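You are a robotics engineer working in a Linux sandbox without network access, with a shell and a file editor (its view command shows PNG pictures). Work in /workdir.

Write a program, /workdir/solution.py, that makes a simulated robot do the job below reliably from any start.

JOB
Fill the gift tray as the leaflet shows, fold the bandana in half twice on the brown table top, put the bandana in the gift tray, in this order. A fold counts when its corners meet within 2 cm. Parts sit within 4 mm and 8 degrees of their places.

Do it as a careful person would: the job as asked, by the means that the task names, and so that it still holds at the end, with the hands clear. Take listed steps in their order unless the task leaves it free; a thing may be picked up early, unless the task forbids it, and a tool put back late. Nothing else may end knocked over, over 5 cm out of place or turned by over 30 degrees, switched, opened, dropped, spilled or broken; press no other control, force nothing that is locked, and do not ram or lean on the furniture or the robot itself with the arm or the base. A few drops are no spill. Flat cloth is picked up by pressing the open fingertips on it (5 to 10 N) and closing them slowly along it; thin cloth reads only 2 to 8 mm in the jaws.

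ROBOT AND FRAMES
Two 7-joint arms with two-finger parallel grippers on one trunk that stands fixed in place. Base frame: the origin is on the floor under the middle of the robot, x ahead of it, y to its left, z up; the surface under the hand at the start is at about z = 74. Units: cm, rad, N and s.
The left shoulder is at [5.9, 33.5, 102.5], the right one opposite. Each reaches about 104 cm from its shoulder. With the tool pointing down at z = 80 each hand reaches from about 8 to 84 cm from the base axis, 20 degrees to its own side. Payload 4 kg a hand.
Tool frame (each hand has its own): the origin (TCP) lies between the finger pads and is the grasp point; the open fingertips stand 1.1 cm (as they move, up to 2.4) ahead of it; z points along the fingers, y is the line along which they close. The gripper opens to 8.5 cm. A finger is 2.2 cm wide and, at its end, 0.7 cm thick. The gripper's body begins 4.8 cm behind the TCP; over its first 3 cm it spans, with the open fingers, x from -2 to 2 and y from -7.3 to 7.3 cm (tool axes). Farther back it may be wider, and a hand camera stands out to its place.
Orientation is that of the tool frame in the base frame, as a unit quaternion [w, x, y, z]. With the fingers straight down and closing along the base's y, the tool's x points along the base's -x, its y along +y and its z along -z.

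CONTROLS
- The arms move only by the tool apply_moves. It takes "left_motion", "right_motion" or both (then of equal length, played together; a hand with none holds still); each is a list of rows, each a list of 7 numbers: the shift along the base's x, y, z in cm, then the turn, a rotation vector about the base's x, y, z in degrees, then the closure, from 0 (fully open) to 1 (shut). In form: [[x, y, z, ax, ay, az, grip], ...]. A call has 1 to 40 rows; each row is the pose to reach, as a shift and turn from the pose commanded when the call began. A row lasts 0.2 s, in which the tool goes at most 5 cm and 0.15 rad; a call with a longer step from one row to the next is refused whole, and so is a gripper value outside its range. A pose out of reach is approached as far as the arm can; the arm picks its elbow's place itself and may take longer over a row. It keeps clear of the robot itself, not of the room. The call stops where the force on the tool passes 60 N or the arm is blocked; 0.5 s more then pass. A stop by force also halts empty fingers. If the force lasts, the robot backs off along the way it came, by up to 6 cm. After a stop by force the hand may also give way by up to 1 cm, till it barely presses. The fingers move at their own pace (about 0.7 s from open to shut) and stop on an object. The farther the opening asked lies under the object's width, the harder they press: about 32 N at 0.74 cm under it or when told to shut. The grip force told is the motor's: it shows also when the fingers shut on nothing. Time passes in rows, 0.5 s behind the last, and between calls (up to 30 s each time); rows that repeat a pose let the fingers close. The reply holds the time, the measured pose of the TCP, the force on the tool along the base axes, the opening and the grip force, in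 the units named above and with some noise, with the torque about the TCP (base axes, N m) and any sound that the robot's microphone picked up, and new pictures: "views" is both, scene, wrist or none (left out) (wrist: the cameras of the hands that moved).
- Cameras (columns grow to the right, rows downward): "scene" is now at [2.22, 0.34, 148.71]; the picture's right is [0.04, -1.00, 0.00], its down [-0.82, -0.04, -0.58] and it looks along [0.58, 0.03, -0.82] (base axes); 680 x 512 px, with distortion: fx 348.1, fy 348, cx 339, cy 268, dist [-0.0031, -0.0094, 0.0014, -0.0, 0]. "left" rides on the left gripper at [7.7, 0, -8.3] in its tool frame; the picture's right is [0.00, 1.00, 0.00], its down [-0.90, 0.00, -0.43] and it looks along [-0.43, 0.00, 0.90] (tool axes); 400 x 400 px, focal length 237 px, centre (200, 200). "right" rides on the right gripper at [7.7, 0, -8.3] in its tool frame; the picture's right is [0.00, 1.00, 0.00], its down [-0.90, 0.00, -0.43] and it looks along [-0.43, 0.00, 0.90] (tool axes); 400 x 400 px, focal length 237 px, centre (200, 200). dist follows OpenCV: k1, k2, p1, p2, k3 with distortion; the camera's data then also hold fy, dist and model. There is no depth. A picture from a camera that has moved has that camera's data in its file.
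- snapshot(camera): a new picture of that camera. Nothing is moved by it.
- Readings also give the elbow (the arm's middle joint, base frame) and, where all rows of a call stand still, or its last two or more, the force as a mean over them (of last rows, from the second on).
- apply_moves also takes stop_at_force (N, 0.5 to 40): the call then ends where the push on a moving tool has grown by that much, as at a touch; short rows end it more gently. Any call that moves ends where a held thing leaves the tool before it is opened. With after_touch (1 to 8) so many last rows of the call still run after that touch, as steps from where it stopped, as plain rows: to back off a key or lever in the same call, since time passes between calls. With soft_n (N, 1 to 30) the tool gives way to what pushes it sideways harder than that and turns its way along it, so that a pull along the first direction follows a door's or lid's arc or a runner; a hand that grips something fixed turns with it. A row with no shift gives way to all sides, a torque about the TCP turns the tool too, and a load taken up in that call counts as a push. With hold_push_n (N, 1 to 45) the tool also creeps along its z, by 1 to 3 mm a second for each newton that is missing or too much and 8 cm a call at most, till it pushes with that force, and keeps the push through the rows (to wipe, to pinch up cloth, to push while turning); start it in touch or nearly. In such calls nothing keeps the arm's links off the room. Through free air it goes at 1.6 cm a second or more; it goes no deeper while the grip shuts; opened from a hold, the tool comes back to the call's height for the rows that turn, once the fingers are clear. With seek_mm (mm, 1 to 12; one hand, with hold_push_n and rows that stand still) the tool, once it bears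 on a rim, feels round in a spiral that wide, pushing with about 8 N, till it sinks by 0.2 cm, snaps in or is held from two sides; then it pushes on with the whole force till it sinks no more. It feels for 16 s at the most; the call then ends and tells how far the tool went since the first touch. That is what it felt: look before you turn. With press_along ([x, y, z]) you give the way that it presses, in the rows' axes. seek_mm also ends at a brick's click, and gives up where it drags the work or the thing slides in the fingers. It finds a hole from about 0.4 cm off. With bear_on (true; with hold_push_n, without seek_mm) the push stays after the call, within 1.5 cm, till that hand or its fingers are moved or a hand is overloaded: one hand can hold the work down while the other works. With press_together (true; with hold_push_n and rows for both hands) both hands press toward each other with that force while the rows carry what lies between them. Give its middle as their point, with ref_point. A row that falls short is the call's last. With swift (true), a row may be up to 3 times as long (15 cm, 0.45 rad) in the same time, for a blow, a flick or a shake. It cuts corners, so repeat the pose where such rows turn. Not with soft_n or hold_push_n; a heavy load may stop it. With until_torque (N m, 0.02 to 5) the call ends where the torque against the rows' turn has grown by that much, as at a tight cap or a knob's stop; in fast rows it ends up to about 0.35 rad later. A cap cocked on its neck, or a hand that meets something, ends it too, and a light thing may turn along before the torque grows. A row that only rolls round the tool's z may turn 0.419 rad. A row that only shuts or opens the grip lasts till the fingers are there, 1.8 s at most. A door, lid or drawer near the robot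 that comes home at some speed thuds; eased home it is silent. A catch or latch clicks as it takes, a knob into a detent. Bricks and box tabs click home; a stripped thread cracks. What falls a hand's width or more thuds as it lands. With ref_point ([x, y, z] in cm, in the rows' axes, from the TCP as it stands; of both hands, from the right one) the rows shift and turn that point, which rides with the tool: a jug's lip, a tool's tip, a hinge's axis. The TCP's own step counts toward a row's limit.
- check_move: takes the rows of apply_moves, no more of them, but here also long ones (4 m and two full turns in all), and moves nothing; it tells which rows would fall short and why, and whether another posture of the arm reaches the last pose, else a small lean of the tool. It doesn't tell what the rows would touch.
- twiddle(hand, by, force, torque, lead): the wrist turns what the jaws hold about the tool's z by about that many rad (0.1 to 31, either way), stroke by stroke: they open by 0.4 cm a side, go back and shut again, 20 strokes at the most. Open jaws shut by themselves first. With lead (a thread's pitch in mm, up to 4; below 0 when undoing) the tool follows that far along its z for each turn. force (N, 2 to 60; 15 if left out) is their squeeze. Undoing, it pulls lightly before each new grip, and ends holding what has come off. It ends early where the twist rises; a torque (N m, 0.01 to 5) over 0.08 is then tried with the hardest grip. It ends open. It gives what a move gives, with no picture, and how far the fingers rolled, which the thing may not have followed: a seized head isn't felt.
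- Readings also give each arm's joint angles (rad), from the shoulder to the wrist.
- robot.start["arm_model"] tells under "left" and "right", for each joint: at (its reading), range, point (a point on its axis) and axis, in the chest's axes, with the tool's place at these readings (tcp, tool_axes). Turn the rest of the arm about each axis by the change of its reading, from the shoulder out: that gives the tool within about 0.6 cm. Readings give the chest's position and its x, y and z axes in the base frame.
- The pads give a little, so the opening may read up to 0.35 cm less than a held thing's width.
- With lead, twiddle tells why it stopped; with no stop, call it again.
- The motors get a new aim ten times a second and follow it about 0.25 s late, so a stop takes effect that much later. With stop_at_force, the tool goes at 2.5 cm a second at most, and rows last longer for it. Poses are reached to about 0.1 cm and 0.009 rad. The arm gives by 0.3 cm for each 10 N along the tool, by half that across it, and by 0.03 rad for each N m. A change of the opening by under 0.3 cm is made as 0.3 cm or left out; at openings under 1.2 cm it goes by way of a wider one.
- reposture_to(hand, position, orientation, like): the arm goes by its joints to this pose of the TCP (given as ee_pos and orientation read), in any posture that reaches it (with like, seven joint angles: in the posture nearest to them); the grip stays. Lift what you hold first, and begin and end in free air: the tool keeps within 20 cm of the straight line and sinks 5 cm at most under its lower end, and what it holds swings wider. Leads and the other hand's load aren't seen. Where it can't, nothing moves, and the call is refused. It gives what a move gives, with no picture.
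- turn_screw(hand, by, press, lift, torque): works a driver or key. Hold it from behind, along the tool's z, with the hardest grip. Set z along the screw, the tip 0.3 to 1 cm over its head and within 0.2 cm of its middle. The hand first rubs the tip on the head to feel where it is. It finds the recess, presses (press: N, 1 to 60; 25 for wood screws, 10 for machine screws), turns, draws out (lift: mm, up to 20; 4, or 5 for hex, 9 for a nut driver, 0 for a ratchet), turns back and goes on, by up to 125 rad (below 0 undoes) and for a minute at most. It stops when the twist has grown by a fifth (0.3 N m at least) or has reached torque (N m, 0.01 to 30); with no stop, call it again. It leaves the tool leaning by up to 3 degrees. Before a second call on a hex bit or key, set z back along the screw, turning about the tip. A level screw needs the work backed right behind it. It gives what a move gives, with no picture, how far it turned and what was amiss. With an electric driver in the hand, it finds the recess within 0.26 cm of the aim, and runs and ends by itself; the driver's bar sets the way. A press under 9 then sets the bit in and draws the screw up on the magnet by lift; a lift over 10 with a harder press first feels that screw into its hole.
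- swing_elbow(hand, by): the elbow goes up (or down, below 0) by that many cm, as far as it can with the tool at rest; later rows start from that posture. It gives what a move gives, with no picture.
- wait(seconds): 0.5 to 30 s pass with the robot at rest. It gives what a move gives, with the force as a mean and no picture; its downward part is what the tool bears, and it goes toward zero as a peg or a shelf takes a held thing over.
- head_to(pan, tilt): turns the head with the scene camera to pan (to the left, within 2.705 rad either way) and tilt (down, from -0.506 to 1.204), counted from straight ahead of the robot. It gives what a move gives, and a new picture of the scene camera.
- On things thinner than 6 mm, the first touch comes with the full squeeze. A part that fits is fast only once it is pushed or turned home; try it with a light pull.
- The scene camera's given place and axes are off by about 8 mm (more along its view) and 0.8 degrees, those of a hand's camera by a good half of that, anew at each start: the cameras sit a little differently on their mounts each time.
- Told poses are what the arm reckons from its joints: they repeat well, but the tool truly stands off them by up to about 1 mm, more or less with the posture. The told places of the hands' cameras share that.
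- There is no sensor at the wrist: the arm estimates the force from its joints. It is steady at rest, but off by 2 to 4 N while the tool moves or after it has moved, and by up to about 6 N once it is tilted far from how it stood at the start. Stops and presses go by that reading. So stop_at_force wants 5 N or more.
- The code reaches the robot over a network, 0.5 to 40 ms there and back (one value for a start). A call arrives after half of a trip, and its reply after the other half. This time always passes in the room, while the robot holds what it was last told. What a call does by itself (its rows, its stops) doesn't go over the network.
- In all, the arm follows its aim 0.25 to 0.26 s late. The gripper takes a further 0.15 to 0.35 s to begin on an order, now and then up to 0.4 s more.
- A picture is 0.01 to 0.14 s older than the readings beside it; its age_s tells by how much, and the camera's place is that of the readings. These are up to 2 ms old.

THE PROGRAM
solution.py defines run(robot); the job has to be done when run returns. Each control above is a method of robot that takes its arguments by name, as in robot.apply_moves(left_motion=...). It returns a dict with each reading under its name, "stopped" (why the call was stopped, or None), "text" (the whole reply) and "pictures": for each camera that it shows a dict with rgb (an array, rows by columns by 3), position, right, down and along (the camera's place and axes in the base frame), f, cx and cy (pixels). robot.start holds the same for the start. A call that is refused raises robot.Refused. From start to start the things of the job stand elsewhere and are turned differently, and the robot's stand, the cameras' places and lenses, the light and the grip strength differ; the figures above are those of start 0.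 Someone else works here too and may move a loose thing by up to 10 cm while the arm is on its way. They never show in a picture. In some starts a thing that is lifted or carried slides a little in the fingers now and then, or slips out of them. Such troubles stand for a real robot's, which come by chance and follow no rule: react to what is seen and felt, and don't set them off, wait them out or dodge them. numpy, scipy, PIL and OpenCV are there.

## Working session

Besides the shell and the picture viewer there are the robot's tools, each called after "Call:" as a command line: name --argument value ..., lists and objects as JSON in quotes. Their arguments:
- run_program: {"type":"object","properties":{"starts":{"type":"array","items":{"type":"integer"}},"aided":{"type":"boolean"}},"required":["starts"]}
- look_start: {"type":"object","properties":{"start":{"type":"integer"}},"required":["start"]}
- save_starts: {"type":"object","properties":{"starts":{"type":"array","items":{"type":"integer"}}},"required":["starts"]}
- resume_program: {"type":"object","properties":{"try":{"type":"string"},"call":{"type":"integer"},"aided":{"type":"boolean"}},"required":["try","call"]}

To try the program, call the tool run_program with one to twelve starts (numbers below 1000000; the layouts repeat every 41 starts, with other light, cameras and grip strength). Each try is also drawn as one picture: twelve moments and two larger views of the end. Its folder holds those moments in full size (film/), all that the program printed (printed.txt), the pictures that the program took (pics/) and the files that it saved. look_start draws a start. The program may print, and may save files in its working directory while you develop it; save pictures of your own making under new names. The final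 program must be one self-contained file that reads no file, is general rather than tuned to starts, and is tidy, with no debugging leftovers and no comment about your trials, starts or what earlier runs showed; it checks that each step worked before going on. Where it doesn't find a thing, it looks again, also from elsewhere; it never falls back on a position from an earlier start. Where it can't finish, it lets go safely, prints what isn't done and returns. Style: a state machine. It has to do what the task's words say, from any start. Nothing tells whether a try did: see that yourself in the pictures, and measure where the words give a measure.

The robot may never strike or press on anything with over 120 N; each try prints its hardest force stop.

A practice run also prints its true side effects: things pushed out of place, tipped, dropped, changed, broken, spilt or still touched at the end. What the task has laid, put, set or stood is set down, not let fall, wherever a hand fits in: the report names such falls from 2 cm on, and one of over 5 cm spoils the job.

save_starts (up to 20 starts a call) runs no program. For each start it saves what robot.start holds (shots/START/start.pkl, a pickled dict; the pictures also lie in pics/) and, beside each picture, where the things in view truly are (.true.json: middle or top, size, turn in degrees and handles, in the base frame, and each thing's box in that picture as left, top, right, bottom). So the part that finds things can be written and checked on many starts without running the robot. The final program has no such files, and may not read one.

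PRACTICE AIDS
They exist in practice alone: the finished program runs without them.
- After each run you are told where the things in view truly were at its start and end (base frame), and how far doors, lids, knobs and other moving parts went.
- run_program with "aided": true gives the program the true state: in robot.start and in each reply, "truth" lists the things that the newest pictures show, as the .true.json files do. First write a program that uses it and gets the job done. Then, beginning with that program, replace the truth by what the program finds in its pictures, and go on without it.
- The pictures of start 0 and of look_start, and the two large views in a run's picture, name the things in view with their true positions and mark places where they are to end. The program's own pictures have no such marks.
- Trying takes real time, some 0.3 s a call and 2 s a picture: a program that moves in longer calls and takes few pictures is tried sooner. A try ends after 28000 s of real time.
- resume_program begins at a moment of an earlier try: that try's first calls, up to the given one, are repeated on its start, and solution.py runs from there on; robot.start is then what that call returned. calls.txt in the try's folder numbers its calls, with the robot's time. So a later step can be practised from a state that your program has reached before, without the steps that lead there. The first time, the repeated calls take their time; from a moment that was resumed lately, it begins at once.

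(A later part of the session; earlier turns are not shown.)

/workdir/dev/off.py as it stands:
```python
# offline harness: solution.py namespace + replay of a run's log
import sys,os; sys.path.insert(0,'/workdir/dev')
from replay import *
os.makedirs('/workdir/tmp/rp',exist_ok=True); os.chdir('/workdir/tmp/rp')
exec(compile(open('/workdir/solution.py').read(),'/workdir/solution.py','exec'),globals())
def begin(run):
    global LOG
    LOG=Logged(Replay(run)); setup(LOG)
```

```bash
cd /workdir && wc -l src/*.py && cat tmp/q4.py && cat src/e_scene.py
```

```text
   166 src/a_geom.py
    93 src/b_things.py
   355 src/c_vision.py
   198 src/d_motion.py
   342 src/e_scene.py
   606 src/f_parts.py
   444 src/g_cloth.py
   218 src/h_job.py
  2422 total
import sys,time; sys.path.insert(0,'/workdir/tmp')
from t6 import *
import off
run,base,key,name=sys.argv[1],sys.argv[2],int(sys.argv[3]),sys.argv[4]
L=load(run); S=pickle.load(open(f'/workdir/runs/{base}/states.pkl','rb')); off.begin(base); rows=[]
for group in sys.argv[5:]:
    snaps=list(map(int,group.split(','))); off.state(base,key); sc=off.scene; V=[view(L,i,S[key]) for i in snaps]; t=sc.things[name]; sc.placed.pop(t,None)
    u=tru(L,snaps[0],name)
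    t0=time.time(); near=np.array(u["centre"])+(2,2,0); r=sc.find(t,V,near,fallen=True) or sc.find_askew(t,V,near); print('==',snaps,r,r and (sc.placed[t]((0,0,t.solids[-1].mid[2]+t.solids[-1].half[2]))/2+sc.placed[t].p/2,round(angle_between(sc.placed[t].R[:,2],UP))),u['centre'],u.get('tilt'),'%.1fs'%(time.time()-t0))
    row=[]
    for v in V:
        x,q=(np.clip(v.project(np.array(u['centre'])),0,399)*3).astype(int); row.append(np.pad(overlay(v,sc.placed,[t]*r,3),((150,150),(150,150),(0,0)))[q:q+300,x:x+300])
    rows.append(np.hstack((row+[row[0]*0]*3)[:3]))
cv2.imwrite('/workdir/tmp/m.png',np.vstack(rows))


# ---------------------------------------------------------------- knowing where things are

CRUISE = 89.                                        # the TCP's height on its way over the table
PARTS = ('divider', 'insert', 'yellow', 'green', 'blue', 'pink', 'pot', 'gold ring', 'silver ring')


def hand_points(opening):
    """Points on the fingers, and on the rest of the hand with its camera, in the tool frame."""
    fingers = []
    for back in (0, .6, 1.3, 2, 2.8, 3.6, 4.4, 5.2, 6, 7):
        thick, half = np.interp(back, (0, 3.6, 4.6, 6), (.75, 1.45, 2.6, 3.1)), np.interp(back, (3.2, 4.2), (1.1, 1.9))
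        fingers += [(x * half, side * (opening / 2 + y * thick), tip_reach(opening) - back)
                    for x in (-1, 0, 1) for y in (0, .5, 1) for side in (-1, 1)]
    palm = list(itertools.product((-2, 0, 2), (-2, 0, 2), (-4.8,))) + list(itertools.product((-4, 0, 4), (-6.5, -3, 0, 3, 6.5), (-8,)))
    camera = list(itertools.product((5.8, 7.7, 9.7), (-1.8, 0, 1.8), (-7.5, -11)))
    wrist = [(7.5 * x, 5 * y, z) for x, y, _ in map(towards, range(0, 360, 30)) for z in (-13, -18, -24)]
    return np.array(fingers), np.array(palm + camera + wrist, float)


def in_reach_of_view(spots):
    return (np.abs(spots[:, 0] - 70) < 45) & (np.abs(spots[:, 1] + 8) < 78)


class Scene:
    """Where the things are, and the looks and ways by which the hands find them."""

    def __init__(self, body):
        self.body, self.things = body, make_things()
        self.placed, self.hosts = {}, {}            # each thing's pose, and for a seated part what it sits in
        self.last_seen, self.askew = {}, None       # where a lost part was, and a part whose pose is known only roughly
        self.tray, self.insert, self.leaflet, self.left_hand = (self.things[name] for name in ('tray', 'insert', 'leaflet', 'left hand'))

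    def others(self, *things):
        return {thing: pose for thing, pose in self.placed.items() if thing not in things}

    def put(self, thing, pose):
        """Notes a thing's new pose; what sits in it goes along."""
        if thing in self.placed:
            change = pose @ self.placed[thing].inv
            for rider in [rider for rider, host in self.hosts.items() if host is thing]:
                self.put(rider, change @ self.placed[rider])
        self.placed[thing] = pose

    def riders(self, thing):
        direct = [rider for rider, host in self.hosts.items() if host is thing]
        return direct + [further for rider in direct for further in self.riders(rider)]

    def left_holds_part(self):
        return self.left_hand in self.placed and self.body.holds('left')

    def clearance(self, points, *ignored):
        """The least distance from the points to any thing but the ignored ones, up to 3 cm."""
        least, middle = 3., points.mean(0)
        extent = norm((points - middle)[:, :2], axis=1).max()
        for thing, pose in self.others(*ignored).items():
            if thing.name in ('leaflet', 'left hand') or norm((pose.p - middle)[:2]) < extent + thing.radius + 5:
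                least = min(least, thing.distance(points, pose).min())
        return least

    def floor(self, spots):
        """The height of what a thing would rest on at these places: the tray's floor or the table."""
        if self.tray not in self.placed:
            return TABLE
        local = self.placed[self.tray].inv(np.c_[spots[:, :2], np.zeros(len(spots))])
        return TABLE + TRAY_WALL * (np.abs(local[:, :2]) < np.divide(TRAY_SIZE, 2)).all(1)

    def on_table(self, points):
        """Whether the points lie over the stretch of table that the things first took up."""
        return ((points[:, :2] > self.table[0]) & (points[:, :2] < self.table[1])).all()

    def on_bare_table(self, points):
        return self.on_table(points) and all(cv2.pointPolygonTest(self.cloth_outline, p, True) < -3 for p in points[:, :2].astype(float).tolist())

    # ---- ways

    def off_the_leaflet(self, stance):
        """The stance, drawn back from the leaflet far enough for the hand to turn there."""
        if self.leaflet not in self.placed:
            return stance
        pose = self.placed[self.leaflet]
        offset, back = stance.p - pose.p, level(pose.R[:, 2])
        near = offset @ back + 13 - .45 * (stance.p[2] - 8 - TABLE)
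        return stance.but(by=-back * near) if near > 0 and abs(offset @ pose.R[:, 0]) < 36 else stance

    def way(self, start, goal, cruise=CRUISE):
        """Up, across and down from one stance to another."""
        low, high = (stance.but(z=max(stance.p[2], cruise)) for stance in (start, goal))
        way = [low, self.off_the_leaflet(low), self.off_the_leaflet(high).but(opening=goal.opening), high, goal]
        return [b for a, b in zip([start] + way, way) if norm(a.p - b.p) + abs(a.yaw - b.yaw) > .05] or [goal]

    def travel(self, hand, goal, cruise=CRUISE, rest=1):
        self.body.move(hand, *self.way(self.body.stance(hand), goal, cruise), rest=rest)

    def park(self, *hands):
        """Takes hands out to their sides, clear of the things and of the head's view."""
        for hand in hands:
            now, p = self.body.stance(hand), vec(26, 68 if hand == 'left' else -68, 100)
            clear = self.off_the_leaflet(now.but(z=94)).but(z=max(now.p[2], 94))
            if norm(clear.p - now.p) > 2:
                self.body.go({hand: self.way(now, clear)})
            rest = Stance(p, self.body.arms[hand].bearing(p) + 180)
            try:
                self.body.reposture(hand, rest)
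            except self.body.robot.Refused:
                self.body.go({hand: [Stance(p * (1.8, .7, 1), clear.yaw, opening=clear.opening)]})
                self.body.reposture(hand, rest)

    def unwind(self):
        """Sets the right arm straight if its wrist has come to bend over backward."""
        if self.body.joints('right')[5] < -.2 and not self.body.holds('right'):
            self.park('right')

    def look(self, point, height, yaw=None, hand='right'):
        """A picture from over a point, with the wrist turned as near to yaw (from the arm's bearing) as it can be."""
        self.unwind()
        arm, now = self.body.arms[hand], self.body.stance(hand)
        bearing, outward = arm.bearing(point), level(point - arm.shoulder)
        yaw = np.clip(now.yaw - bearing, 50, 310) if yaw is None else yaw
        for lean, spin in sorted(itertools.product((0, 10, 20, 30, 40, 50, -15), (0, 30, -30, 70, -70, 120, -120)),
                                 key=lambda choice: 2.5 * abs(choice[0]) + abs(choice[1])):
            stance = Stance(point, bearing + yaw + spin, outward * lean, now.opening)
            stance = stance.but(by=-stance.tool.R[:, 2] * height)
            if (ARM_SPAN[0] < arm.span(stance.tool) < ARM_SPAN[1]
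                    and self.clearance(stance.tool(np.vstack(hand_points(now.opening)))) > 2
                    and self.body.can_go(hand, self.way(now, stance))):
                self.travel(hand, stance)
                return self.body.view(hand)
        raise Trouble('there is no place to look from')

    # ---- finding

    def settle(self, views, thing, pose, play=ON_THE_TABLE):
        """A resting thing's pose refined on the edges in the pictures, how many of them agree, and their share."""
        def refined(start):
            placed = {**self.placed, thing: start}
            placed.update({rider: start @ self.placed[thing].inv @ self.placed[rider] for rider in self.riders(thing)})
            agreeing, share = fit(views, placed, {thing: (start, play)})[thing]
            return placed[thing], agreeing, share

        best = refined(pose)
        for _ in range(2):
            if not .3 < best[2] < .9:
                break
            shifts = [best[0].R @ towards(angle) * thing.grain / 2 for angle in range(0, 360, 90)]
            other = max((refined(best[0].shifted(at_height(shift, 0))) for shift in shifts), key=lambda result: result[1])
            if other[1] < 1.1 * best[1]:
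                break
            best = other
        return best

    def readings(self, thing, pose):
        """The poses that a thing's colours can't tell from this one and that are worth trying: turned by a half or a quarter."""
        middle = Frame(pose(thing.solids[0].mid * UP))
        angles = (0, 90, 180, 270) if thing.on_its_flank(pose) else (0, 180) if thing.radius > 10 else (0,)
        poses = [middle @ frame(yaw=angle) @ middle.inv @ pose for angle in angles]
        if thing.name in ('tray', 'divider'):
            return [max(poses, key=lambda turned: turned.R[:, 0] @ self.placed.get(thing, pose).R[:, 0])]
        return poses

    def guises(self, thing, pose):
        """The same for a part that may lie anyhow: the insert's box any way round, a miniature rolled about its cap."""
        middle = Frame(thing.solids[0].mid)
        if thing is self.insert:
            return [pose @ middle.turned(flip) @ middle.inv for flip in 180 * np.eye(4)[:, :3]]
        return [pose @ frame(yaw=roll) for roll in (0, 45, 90, 135)] if thing.name in POCKET_X else self.readings(thing, pose)

    def find(self, thing, views, near=None, within=14., fallen=False):
        """Searches the pictures for a thing, upright unless it may have fallen, and keeps its pose if it shows well enough."""
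        finder, refuted = Finder(thing, views, self.others(thing, *self.riders(thing)), [self.tray] * fallen), []
        floor = self.floor if thing is not self.tray else lambda spots: TABLE
        rests = thing.rests if fallen and thing is not self.insert else thing.rests[:1]     # the insert's plain faces are too much alike

        def allowed(spots):
            chosen = in_reach_of_view(spots) if near is None else norm((spots - near)[:, :2], axis=1) < within
            return np.all([chosen] + [norm((spots - spot)[:, :2], axis=1) > thing.radius for spot in refuted], 0)

        for attempt in range(3):
            needed = (.65 if thing is self.tray else .78) if views[0].camera.calibrated else .42 + .15 * attempt
            guesses, fits = list(filter(None, (finder.search(allowed, floor, rest) for rest in rests))), []
            for pose, coloured in guesses:
                for flip in self.readings(thing, pose) if coloured > .35 else ():
                    fits.append(self.settle(views, thing, flip))
                    print('  found', thing.name, round(coloured, 2), fits[-1][1], round(fits[-1][2], 2), fits[-1][0].p, round(heading(fits[-1][0].R[:, 0]), 1), fits[-1][0].R[2])  #D
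            fits = [(agreeing * share, pose) for pose, agreeing, share in fits if share > needed and agreeing >= 12]
            if fits:
                self.put(thing, max(fits, key=lambda entry: entry[0])[1])
                return True
            refuted += [pose.p for pose, _ in guesses[:1]]
        return False

    def find_askew(self, thing, views, near, needed):
        """Searches the pictures for a part that lies tilted or on top of other things. Its pose is then known only roughly."""
        finder, fits = Finder(thing, views, self.others(thing), self.others(thing).keys() & {self.tray, self.insert}), [(0, 0, None)]
        guesses = (finder.search(lambda spots: norm((spots - near)[:, :2], axis=1) < 16, None, rest) for rest in thing.rests[:3] * 2)
        for guess, coloured in filter(None, guesses):
            for start in self.guises(thing, guess) if coloured > .5 else ():
                pose, agreeing, share = self.settle(views, thing, start, ANYHOW)
                points = pose(thing.points)
                print('  askew', thing.name, round(coloured, 2), agreeing, round(share, 2), pose(thing.solids[0].mid), pose.R[2], round(self.clearance(points, self.insert), 2))  #D
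                if points[:, 2].min() > TABLE - .5 and self.clearance(points, self.insert) > -.45 and share > .55:
                    fits.append((agreeing * share ** 2 * coloured, share, pose))
        score, share, pose = max(fits, key=lambda entry: entry[0])
        if share < needed or score < 20:
            return False
        self.placed[thing], self.askew = pose, thing
        print('! askew', thing.name, pose(thing.solids[0].mid), pose.R[2], round(share, 2))  #D
        return True

    def confirm(self, thing, view, strict=False):
        """Whether the picture shows a thing about where it is thought to be; if so, its pose is refined."""
        pose, agreeing, share = self.settle([view], thing, self.placed[thing])
        print('  confirm', thing.name, agreeing, round(share, 2), pose.p - self.placed[thing].p)  #D
        if strict or norm(pose.p - self.placed[thing].p) > .6:
            if agreeing < 40 or share < .8:
                return False
        elif agreeing < 15 or share < (.55 if thing is self.tray else .68):
            return False
        self.put(thing, pose)
        return True

    def update(self, view, wanted=None):
        """Checks the wanted part and the loose ones in plain view. False if one has been moved: it is sought, or else forgotten."""
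        unmoved = True
        for thing in [self.things[name] for name in PARTS]:
            if thing in self.placed and thing not in self.hosts and thing is not self.askew and not (thing is wanted and self.left_holds_part()):
                points = self.placed[thing](thing.points)
                plain = norm(points.mean(0) - view.eye.p) < 32 and view.sees(points, self.others(thing)).mean() > .7
                if (plain or thing is wanted) and not self.confirm(thing, view):
                    before = self.placed[thing]
                    if not self.find(thing, [view], before.p, fallen=True):
                        print('! lost', thing.name)  #D
                        self.forget(thing, before.p)
                    unmoved &= thing in self.placed and alike(self.placed[thing], before, thing)
        return unmoved

    def locate(self, *things):
        """Seeks those of the parts whose places are not known."""
        for thing in things * 2:
            if thing not in self.placed:
                self.seek(thing)

    def seek(self, thing):
        """Looks for a part from place after place: first where it was, then all over the table."""
        near, edge = self.last_seen.get(thing), self.table[0, 0]
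        places = [(vec(edge + 10 + 20 * row, 15 - 24 * k, TABLE), 26, 100 + 160 * ((row + k) % 2)) for row in (0, 1) for k in range(4)]
        places.sort(key=lambda place: norm(place[0] - (self.home if near is None else near)))
        views, fallen = [], near is not None
        for point, height, yaw in [(near, 17, 180), (near, 24, 100), (near, 20, 260)] * fallen + places:
            views.append(self.look(at_height(point, TABLE), height, yaw))
            anyhow = fallen and (len(views) == 3 or len(views) > 3 and thing.radius > 10)
            if self.find(thing, views[-2:], fallen=fallen) or anyhow and self.find_askew(thing, views[-3:], point, .8):
                return self.update(views[-1])
        if not (fallen and self.find_askew(thing, views[:3], near, .55)):
            raise Trouble(f'the {thing.name} is nowhere to be seen')

    def track_tray(self):
        """Makes sure of the tray's place, and seeks it if it has been moved. Gives the picture that showed it."""
        for height, yaw in ((24, None), (30, 120), (30, 240)):
            view = self.look(self.placed[self.tray].p, height, yaw)
            if self.confirm(self.tray, view) or self.find(self.tray, [view], self.placed[self.tray].p):
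                return view
        raise Trouble('the tray is not to be seen')

    def forget(self, thing, near):
        """Notes that a part is not where it should be, and about where to seek it."""
        self.placed.pop(thing, None)
        self.hosts.pop(thing, None)
        self.last_seen[thing], self.askew = near, None if thing is self.askew else self.askew

    def overview(self, large, attempt):
        """Finds the large things and the leaflet from the head, with both hands out of the way."""
        self.park(*HANDS)
        for pan, tilt in np.roll([(-.1, .95), (-.45, .85), (.25, 1.05)], -attempt, 0).tolist():
            self.body.robot.head_to(pan=pan, tilt=tilt)
            view, self.placed = self.body.view('scene'), {}
            if all(self.find(thing, [view]) for thing in large):
                leaflet = find_leaflet(view, self.placed)
                if leaflet:
                    self.placed[self.leaflet] = leaflet
                    return view
        raise Trouble('the tray, its divider and insert, and the leaflet are not all to be seen')

    def calibrate(self, views, things):
        """Finds the error of a camera's mount from its pictures of large things."""
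        camera, matches = views[0].camera, []
        rough = dict(self.placed)
        for view, thing in itertools.product(views, things):
            kept = self.placed[thing]
            if view.sees(kept(thing.points), {}).mean() > .75 and self.find(thing, [view], kept.p, 4):
                if angle_between(self.placed[thing].R[:, 0], rough[thing].R[:, 0]) < 8:
                    matches.append(Match(view, thing, self.placed, 1))
                else:
                    self.placed[thing] = kept
        priors = {thing: (self.placed[thing], ON_THE_TABLE) for thing in things}
        for sigma in (40, 10, 3):
            solve(matches, self.placed, priors, sigma, camera)
        camera.calibrated = True
        for thing in things:
            fit(views, self.placed, priors, camera, (3, 2))
            self.placed[thing] = self.settle(views, thing, self.placed[thing])[0]
        return fit(views, self.placed, priors, camera, (3, 2, 1.4, 1, 1))

    def survey(self, attempt):
        """Finds all things to a fraction of a millimetre, and the errors of the right hand's and the head's cameras with them."""
        self.body.cameras.update(right=Camera(), scene=Camera())
        large = [self.insert, self.things['divider'], self.tray]
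        overview = self.overview(large, attempt)
        from_afar = [Match(overview, thing, self.placed, 1) for thing in large]
        middle, tray = self.placed[self.insert].p, self.placed[self.tray].p
        self.home = middle
        looks = (tray, 27, 170), (middle + (-3, -3, 0), 28, 80), (middle, 14, 110), (middle, 14, 250), (middle + (-3, 8, 0), 28, 280)
        views = [self.look(point, height, yaw + 25 * attempt * (-1) ** attempt) for point, height, yaw in looks]
        views[0].take_colours_from(self.placed[self.tray])
        result = self.calibrate(views, large)
        print('mount', views[0].camera.mount, [(t.name, r) for t, r in result.items()])  #D
        if min(share for _, share in result.values()) < .62:
            raise Trouble('the pictures do not agree with one another')
        for sigma in (30, 8, 2):
            solve(from_afar, self.placed, {thing: (self.placed[thing], np.eye(6) * 1e9) for thing in large}, sigma, overview.camera)
        self.placed[self.leaflet] = find_leaflet(overview, self.others(self.leaflet)) or self.placed[self.leaflet]
        ribs = rib_signs(views, self.placed, self.tray)
        print('ribs', ribs)  #D
        if ribs < 1:
            self.placed[self.tray] = self.placed[self.tray].turned((0, 0, 180))
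        for name in ('green', 'blue', 'pink', 'yellow', 'pot', 'gold ring', 'silver ring'):
            self.find(self.things[name], views)
        known = [thing for thing in self.placed if thing is not self.leaflet]
        fit(views, self.placed, {thing: (self.placed[thing], ON_THE_TABLE) for thing in known}, views[0].camera, (2, 1.4, 1))
        print('mount', views[0].camera.mount)  #D
        self.map_table(overview)

    def map_table(self, overview):
        _, labels, blobs, _ = cv2.connectedComponentsWithStats(overview.cloth().astype(np.uint8))
        rows, columns = np.nonzero(labels == 1 + blobs[1:, cv2.CC_STAT_AREA].argmax())
        cloth = overview.ground(np.c_[columns, rows], TABLE)
        taken = np.vstack([cloth] + [pose(thing.points) for thing, pose in self.placed.items()])
        self.cloth_middle, self.cloth_outline = cloth.mean(0), cv2.convexHull(cloth[:, :2].astype(np.float32))
        self.table = np.array([taken.min(0), taken.max(0)])[:, :2]
        grid = np.array(list(itertools.product(range(25, 90, 3), range(-80, 30, 3), [TABLE])))
        self.table_spots = np.array([spot for spot in grid if self.on_bare_table(spot[None])])
```

```bash
cd /workdir && cat src/h_job.py && cat dev/e_job.py && cat dev/build.sh && nproc
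```

```text
# ---------------------------------------------------------------- the job

MOST_ATTEMPTS = 14                                  # at one state, for one part or fold


class Job:
    """The state machine. Each state does one step, checks it, and gives the state to go on with."""

    def __init__(self, robot):
        self.body = Body(robot)
        self.scene = Scene(self.body)
        self.handler = Handler(self.body, self.scene)
        self.folder = self.part = self.outline = None
        self.drawn = self.stowed = self.bedded = False
        self.visits, self.attempt = collections.Counter(), 0

    def run(self):
        state = self.survey
        while state:
            key = state.__name__, self.part, self.folder and self.folder.folds
            self.attempt = self.visits[key]
            self.visits[key] += 1
            print('STATE', key[0], self.part and self.part.name, self.attempt); keep_state(self, key[0])  #D
            try:
                self.scene.unwind()
                state = state() if self.attempt < MOST_ATTEMPTS else self.give_up()
            except Exception as trouble:            # a step that failed, a refused call or a picture that makes no sense
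                print(f'{key[0]}: {trouble}')
                print('!', key[0], self.part and self.part.name, str(trouble)[:90]); traceback.print_exc(file=sys.stdout)  #D
                state = self.recover if self.attempt < MOST_ATTEMPTS else None

    def waiting(self):
        """The parts that are not in their seats yet, in the leaflet's order."""
        return [self.scene.things[name] for name in PARTS if self.scene.things[name] not in self.scene.hosts]

    # ---- filling the tray

    def survey(self):
        self.scene.survey(self.attempt)
        self.folder = Folder(self.body, self.scene)
        return self.find_parts

    def find_parts(self):
        self.scene.locate(*self.waiting())
        return self.fetch_tray

    def fetch_tray(self):
        poses = self.handler.nearer_poses()
        if self.attempt > 3 or not any(map(self.handler.tray_way, poses)):
            return self.next_part
        self.handler.slide_tray(poses)
        self.scene.track_tray()
        return self.fetch_tray

    def next_part(self):
        self.part = next(iter(self.waiting()), None)
        return self.take_part if self.part else self.check_tray

    def take_part(self):
        self.scene.locate(*self.waiting())
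        if self.handler.has_dropped_in(self.part):
            return self.check_part
        plan = self.handler.choose(self.part)
        if not plan:
            return self.push_part
        if not self.handler.take(plan):
            return self.take_part
        self.handler.lift()
        return {'seat': self.seat_part, 'set down': self.set_part_down, 'turn over': self.turn_part_over}[plan.purpose]

    def push_part(self):
        """A part that can't be gripped where it lies is pushed to another place."""
        self.handler.push(self.part)
        return self.take_part

    def seat_part(self):
        return self.check_part if self.handler.seat() else self.set_part_down

    def set_part_down(self):
        self.handler.set_down()
        return self.take_part

    def turn_part_over(self):
        self.handler.turn_over()
        return self.take_part

    def check_part(self):
        """A part that doesn't show in its seat, not even after a new look at the whole tray, has to be sought."""
        scene, thing = self.scene, self.part
        if self.handler.sits(thing, self.handler.looks_at(thing)):
            return self.next_part
        print('! not seated', thing.name)  #D
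        scene.track_tray()
        if not self.handler.sits(thing, self.handler.looks_at(thing)):
            print('! not seated twice', thing.name)  #D
            scene.forget(thing, scene.placed[thing].p)
        return self.next_part

    def check_tray(self):
        """All parts have to show in their seats still, but for the ring that lies under the other."""
        view = self.scene.track_tray()
        for thing in [self.scene.things[name] for name in PARTS if name != 'gold ring']:
            if not self.handler.sits(thing, itertools.chain([view], self.handler.looks_at(thing))):
                print(f'the {thing.name} does not show in its seat')
                print('! unsure', thing.name)  #D
        off_centre = abs(self.handler.misfit(self.scene.insert)[0][0]) > .27
        return self.centre_insert if off_centre and self.attempt < 3 else self.check_bandana

    def centre_insert(self):
        print('! centre', self.handler.misfit(self.scene.insert)[0])  #D
        self.handler.centre_insert()
        return self.check_tray

    # ---- the bandana

    def check_bandana(self):
        """Tells from a picture how far the bandana has got."""
        folder = self.folder
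        self.outline = folder.outline()
        folds = self.outline.folds()
        probe('seen%s' % folds, folder.leading)  #D
        if folds == 2 and folder.overhang(self.outline) < 4 or self.stowed:
            return self.smooth_bandana
        if folds is None or folds > folder.folds:
            print('the bandana does not lie neatly')
            print('! untidy', np.sort(norm(np.roll(self.outline.corners, -1, 0) - self.outline.corners, axis=1)))  #D
            folds = folder.folds
        folder.folds = folds
        return (self.fold_once if self.drawn else self.draw_bandana, self.fold_again, self.turn_tray)[folds]

    def draw_bandana(self):
        self.folder.draw_smooth(self.outline)
        self.drawn = True
        return self.check_bandana

    def fold_once(self):
        self.folder.first_fold(self.outline, self.attempt)
        return self.check_bandana

    def fold_again(self):
        self.folder.second_fold(self.outline, self.attempt)
        return self.check_bandana

    def turn_tray(self):
        """Sees to it that the folded bandana can be drawn to a wall of its bed."""
        self.scene.track_tray()
        if self.folder.lanes(self.outline, self.scene.placed[self.scene.tray]):
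            return self.stow_bandana
        self.handler.slide_tray(pose for pose in self.handler.turned_poses()
                                if any(cost < 3 for cost, _, _ in self.folder.lanes(self.outline, pose)))
        return self.turn_tray

    def stow_bandana(self):
        self.stowed = self.folder.stow(self.outline)
        return self.check_bandana

    def smooth_bandana(self):
        self.scene.confirm(self.scene.tray, self.outline.view) or self.scene.track_tray()
        if self.attempt and self.folder.overhang(self.outline) < .4 * (self.attempt - 1):
            self.bedded = True
            return self.return_tray
        self.folder.smooth(self.outline)
        return self.check_bandana

    def return_tray(self):
        """A tray that the hand has moved goes back to its place."""
        home, pose = self.handler.tray_home, self.scene.placed[self.scene.tray]
        if home is None or norm(home.p - pose.p) < 3.5 and angle_between(home.R[:, 0], pose.R[:, 0]) < 20:
            return self.finish
        self.handler.slide_tray(home.shifted(short * level(pose.p - home.p)) for short in (0, 1.5, 3))
        self.scene.track_tray()
        return self.return_tray

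    # ---- ending, and getting over a step that failed

    def finish(self):
        self.scene.park('right')
        print('the tray is filled, and the folded bandana lies in it')

    def free_hands(self):
        body, scene, handler = self.body, self.scene, self.handler
        if handler.grip is not None or not scene.left_holds_part():
            handler.withdraw_left()
        if handler.grip is not None and body.holds('right'):
            scene.track_tray()
            handler.set_down()
        elif handler.grip is not None:
            scene.forget(handler.plan.thing, body.tool('right').p)
            handler.let_go(WIDE_OPEN / 2)
        elif scene.left_holds_part():
            return scene.park('right')
        elif self.folder:
            self.folder.put_down()
        scene.park(*HANDS)

    def recover(self):
        self.free_hands()
        if self.part is None and not self.scene.hosts:
            return self.survey
        self.scene.track_tray()
        return self.find_parts if self.waiting() else self.return_tray if self.bedded else self.check_bandana

    def give_up(self):
        left = [f'seating the {thing.name}' for thing in self.waiting()]
        left += ['the first fold', 'the second fold'][self.folder.folds if self.folder else 0:]
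        left += ['putting the tray back' if self.bedded else 'laying the bandana in its bed']
        print('not done: ' + ', '.join(left))
        print('! GAVE UP', left[0])  #D
        if self.body.holds('right') or self.body.holds('left'):
            self.body.go({hand: [self.body.stance(hand).but(z=TABLE + 2.5)] for hand in HANDS if self.body.holds(hand)}, step=.5, stop_at_force=6)
        self.body.go({hand: [self.body.stance(hand).but(opening=min(self.body.width(hand) + 2, WIDE_OPEN))] for hand in HANDS})
        self.scene.park(*HANDS)


def run(robot):
    Job(robot).run()
import os,json,fcntl
def next_job():
    with open('/workdir/tmp/queue.txt','r+') as f:
        fcntl.flock(f,fcntl.LOCK_EX); L=f.read().strip().split('\n'); f.seek(0); f.truncate(); f.write('\n'.join(L[1:]))
    print('! job',L[0]); return L[0]
def setup(robot):
    global J,body,scene,RB
    if 'arm_model' not in robot.start: robot.start={**robot.start,'arm_model':pickle.load(open('/workdir/shots/0/start.pkl','rb'))['arm_model']}
    RB=robot; J=Job(robot); body,scene=J.body,J.scene
    for h in HANDS: body.asked[h]=0 if body.holds(h) else min(8.5,body.width(h))
def old(s):
    global F
    st=pickle.load(open(f'/workdir/tmp/state_{s}.pkl','rb'))
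    for n,(m,c,b) in st['cams'].items(): k=body.cameras[n]; k.mount,k.calibrated,k.brown=m,c,b
    scene.placed[scene.leaflet]=Frame(*st['leaflet']); t=st['truth']['gift tray']; scene.placed[scene.tray]=frame(*t['centre'][:2],TABLE,t['yaw'])
    scene.cloth_middle=at_height(st['cloth'][:,0].mean(0),TABLE); lp=scene.placed[scene.leaflet].p
    scene.table=np.array(st['table']); scene.table=scene.table if scene.table.shape==(2,2) else np.array([scene.table[:,0].min(0),np.maximum(scene.table[:,0].max(0),lp[:2])])
    for n in PARTS: h=scene.things[SEATS[n].host]; scene.placed[scene.things[n]]=scene.placed[h]@SEATS[n].pose; scene.hosts[scene.things[n]]=h
    RB.truth={**{NM.get(k,k):v for k,v in st['truth'].items()},**RB.truth}
    F=J.folder=Folder(body,scene)
def state(run,call):
    global F
    st=pickle.load(open(f'/workdir/runs/{run}/states.pkl','rb'))[call]; T=scene.things
    for n,(m,c,b) in st['cams'].items(): k=body.cameras[n]; k.mount,k.calibrated,k.brown=m,c,b
    scene.placed={T[n]:Frame(*p) for n,p in st['placed'].items()}; scene.hosts={T[a]:T[b] for a,b in st['hosts'].items()}; scene.__dict__.update(st['scene'])
    F=J.folder=Folder(body,scene); F.place,F.leading,F.folds=st['folder']; J.drawn,J.stowed=st['job']; body.asked.update(st['asked']); RB.truth={**st['truth'],**RB.truth}
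def go(first='check_bandana',until=None,**kw):
    P.update(kw)
    if until:
        def stop(): return None
        setattr(J,until,stop)
    J.survey,keep=getattr(J,first),J.survey
    J.run()
def exp(robot):
    setup(robot); exec(next_job(),globals())
def pinches(*settings):
    """pinch, look, undo, draw a little, again"""
    F.draw_smooth(F.outline()); body.can_go_together=lambda w:True
    def finish(crease,held,least):
        body.view('left'); rows={}
        for h in HANDS:
            way=[crease.ways([crease.take],w)[h][0] for w in np.linspace(0,crease.opening+1,5)]
            rows[h]=[body.arms[h].braced(s,6) for s in way[:1]*2+way+way[-1:]]+[way[-1].but(by=k*UP) for k in (.5,3,6,9)]
        body.send(rows,{}); scene.park('left'); F.place=at_height(crease.take,TABLE); return True
    F.finish=finish; F.__dict__['_sp']=Crease.spread; Crease.spread=lambda s,b:None
    for kw in settings:
        P.update(kw); print('!',kw); F.first_fold(F.outline(),0)
def side(p,back=17):
    """left camera watches the stow"""
    global probe,moved
    for lean,hd in ((62,-30),(55,-35),(62,-45),(50,-45),(55,-55),(45,-60)):
        s=Stance(vec(*p),hd+180,lean*towards(hd)); s=s.but(by=-back*s.tool.R[:,2])
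        if body.can_go('left',scene.way(body.stance('left'),s)) and body.can_go_together({'left':scene.way(body.stance('left'),s)}): break
    print('! side',lean,hd); scene.travel('left',s); p0,m0=probe,moved
    def probe(tag,c=0):
        p0(tag,c)
        if tag=='hang': LOG.snapshot(camera='left')
    def moved(c=None):
        m0(c); LOG.snapshot(camera='left')
    carry=F.carry
    def carry2(crease,w,*a,**k):
        if len(w)>4 and w[0][2]<80:
            carry(crease,w[:3],*a,**k); LOG.snapshot(camera='left'); carry(crease,w[2:-1],*a,**k); LOG.snapshot(camera='left'); return carry(crease,w[-2:],*a,**k)
        carry(crease,w,*a,**k)
    F.carry=carry2
def st(run,call,watch=None,**kw):
    state(run,call)
    if watch:
        o=F.outline(); side(watch); F.outline=lambda f=F.outline,L=[o]: L.pop() if L else f()
    go(until='smooth_bandana',**kw)
def topple(name,k):
    H=J.handler; t=scene.things[name]
    holds=H.holds
    def fallen_holds(thing):
        keep=scene.placed[thing]; scene.placed[thing]=keep@thing.rests[1]; out=list(holds(thing)); scene.placed[thing]=keep; return out
    H.holds=fallen_holds
    goals=[(frame(*s[:2],TABLE,yaw)@t.rests[k],0) for s in sorted(scene.table_spots,key=lambda s:abs(norm((s-H.arm.shoulder)[:2])-60)-scene.clearance(np.array([s+r*towards(a)+2*UP for r in (0,4,8) for a in range(0,360,45)]),t)*3)[:6] for yaw in range(0,360,30)]
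    plan=H.devise(t,goals); H.holds=holds; assert H.take(plan); H.lift(); above=H.stance_for(plan.goal.shifted(2.5*UP)); scene.travel('right',above); H.touch_down(plan.goal); scene.placed[t]=plan.goal; H.let_go(plan.width+SLACK)
    scene.forget(t,plan.goal.p); print('! toppled',name,plan.goal.p,plan.goal.R[:,2])
def lay_flat(name,times=1):
    """test only: an upright long part is rolled through the left hand and set down lying"""
    global upright
    H=J.handler; t=scene.things[name]; first=scene.placed[t]; keep=upright; upright=lambda pose:False
    for k in range(times):
        plan=H.devise(t,[(scene.placed[t],0)]); assert H.take(plan); H.lift(); H.turn_over()
    upright=keep; pose=scene.placed[t]; plan=H.devise(t,[(pose,0)]); assert H.take(plan); H.lift()
    mid=t.solids[0].mid; best=None
    for yaw in (heading(first.R[:,0]),heading(first.R[:,0])+180):
        R=frame(yaw=yaw-heading(pose.R[:,0])).R@pose.R; g=Frame(at_height(first.p,0)-R@mid,R); g=g.shifted((TABLE-g(t.points)[:,2].min())*UP); plan.goal=g
        above=H.stance_for(g.shifted(2.5*UP))
        if body.can_go('right',scene.way(body.stance('right'),above)): break
    scene.travel('right',above); H.touch_down(plan.goal); H.let_go(plan.width+SLACK); scene.forget(t,first.p); scene.park('right'); print('! laid flat',name,plan.goal.p,plan.goal.R[2])
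def only(name):
    """stop once this part is checked"""
    chk=J.check_part
    def check_part():
        r=chk(); return None if scene.things[name] in scene.hosts else r
    J.check_part=check_part; go('find_parts')
def spill(name,x,y,z,lean=0,toward=0):
    """test only: a part is let fall over a place of the tray"""
    H=J.handler; t=scene.things[name]
    for k in range(4):
        plan=H.choose(t)
        if H.take(plan): break
    H.lift(); p=scene.placed[scene.tray]((x,y,z)); s=H.stance_for(plan.goal); s=Stance(p,s.yaw,lean*towards(toward),s.opening); scene.travel('right',s); body.grip('right',5); H.grip=None; body.move('right',s.but(by=8*UP,opening=5),rest=2)
    scene.forget(t,p); body.view('right'); print('! spilled',name,LOG.truth[name])
def three(name):
    for h,y in ((17,180),(24,100),(20,260)): scene.look(at_height(scene.last_seen[scene.things[name]],TABLE),h,y); print('! look',name,LOG.n)
cd /workdir; cat src/*.py dev/wrap.py "$@" > solution.py; python3 -m py_compile solution.py
2
```

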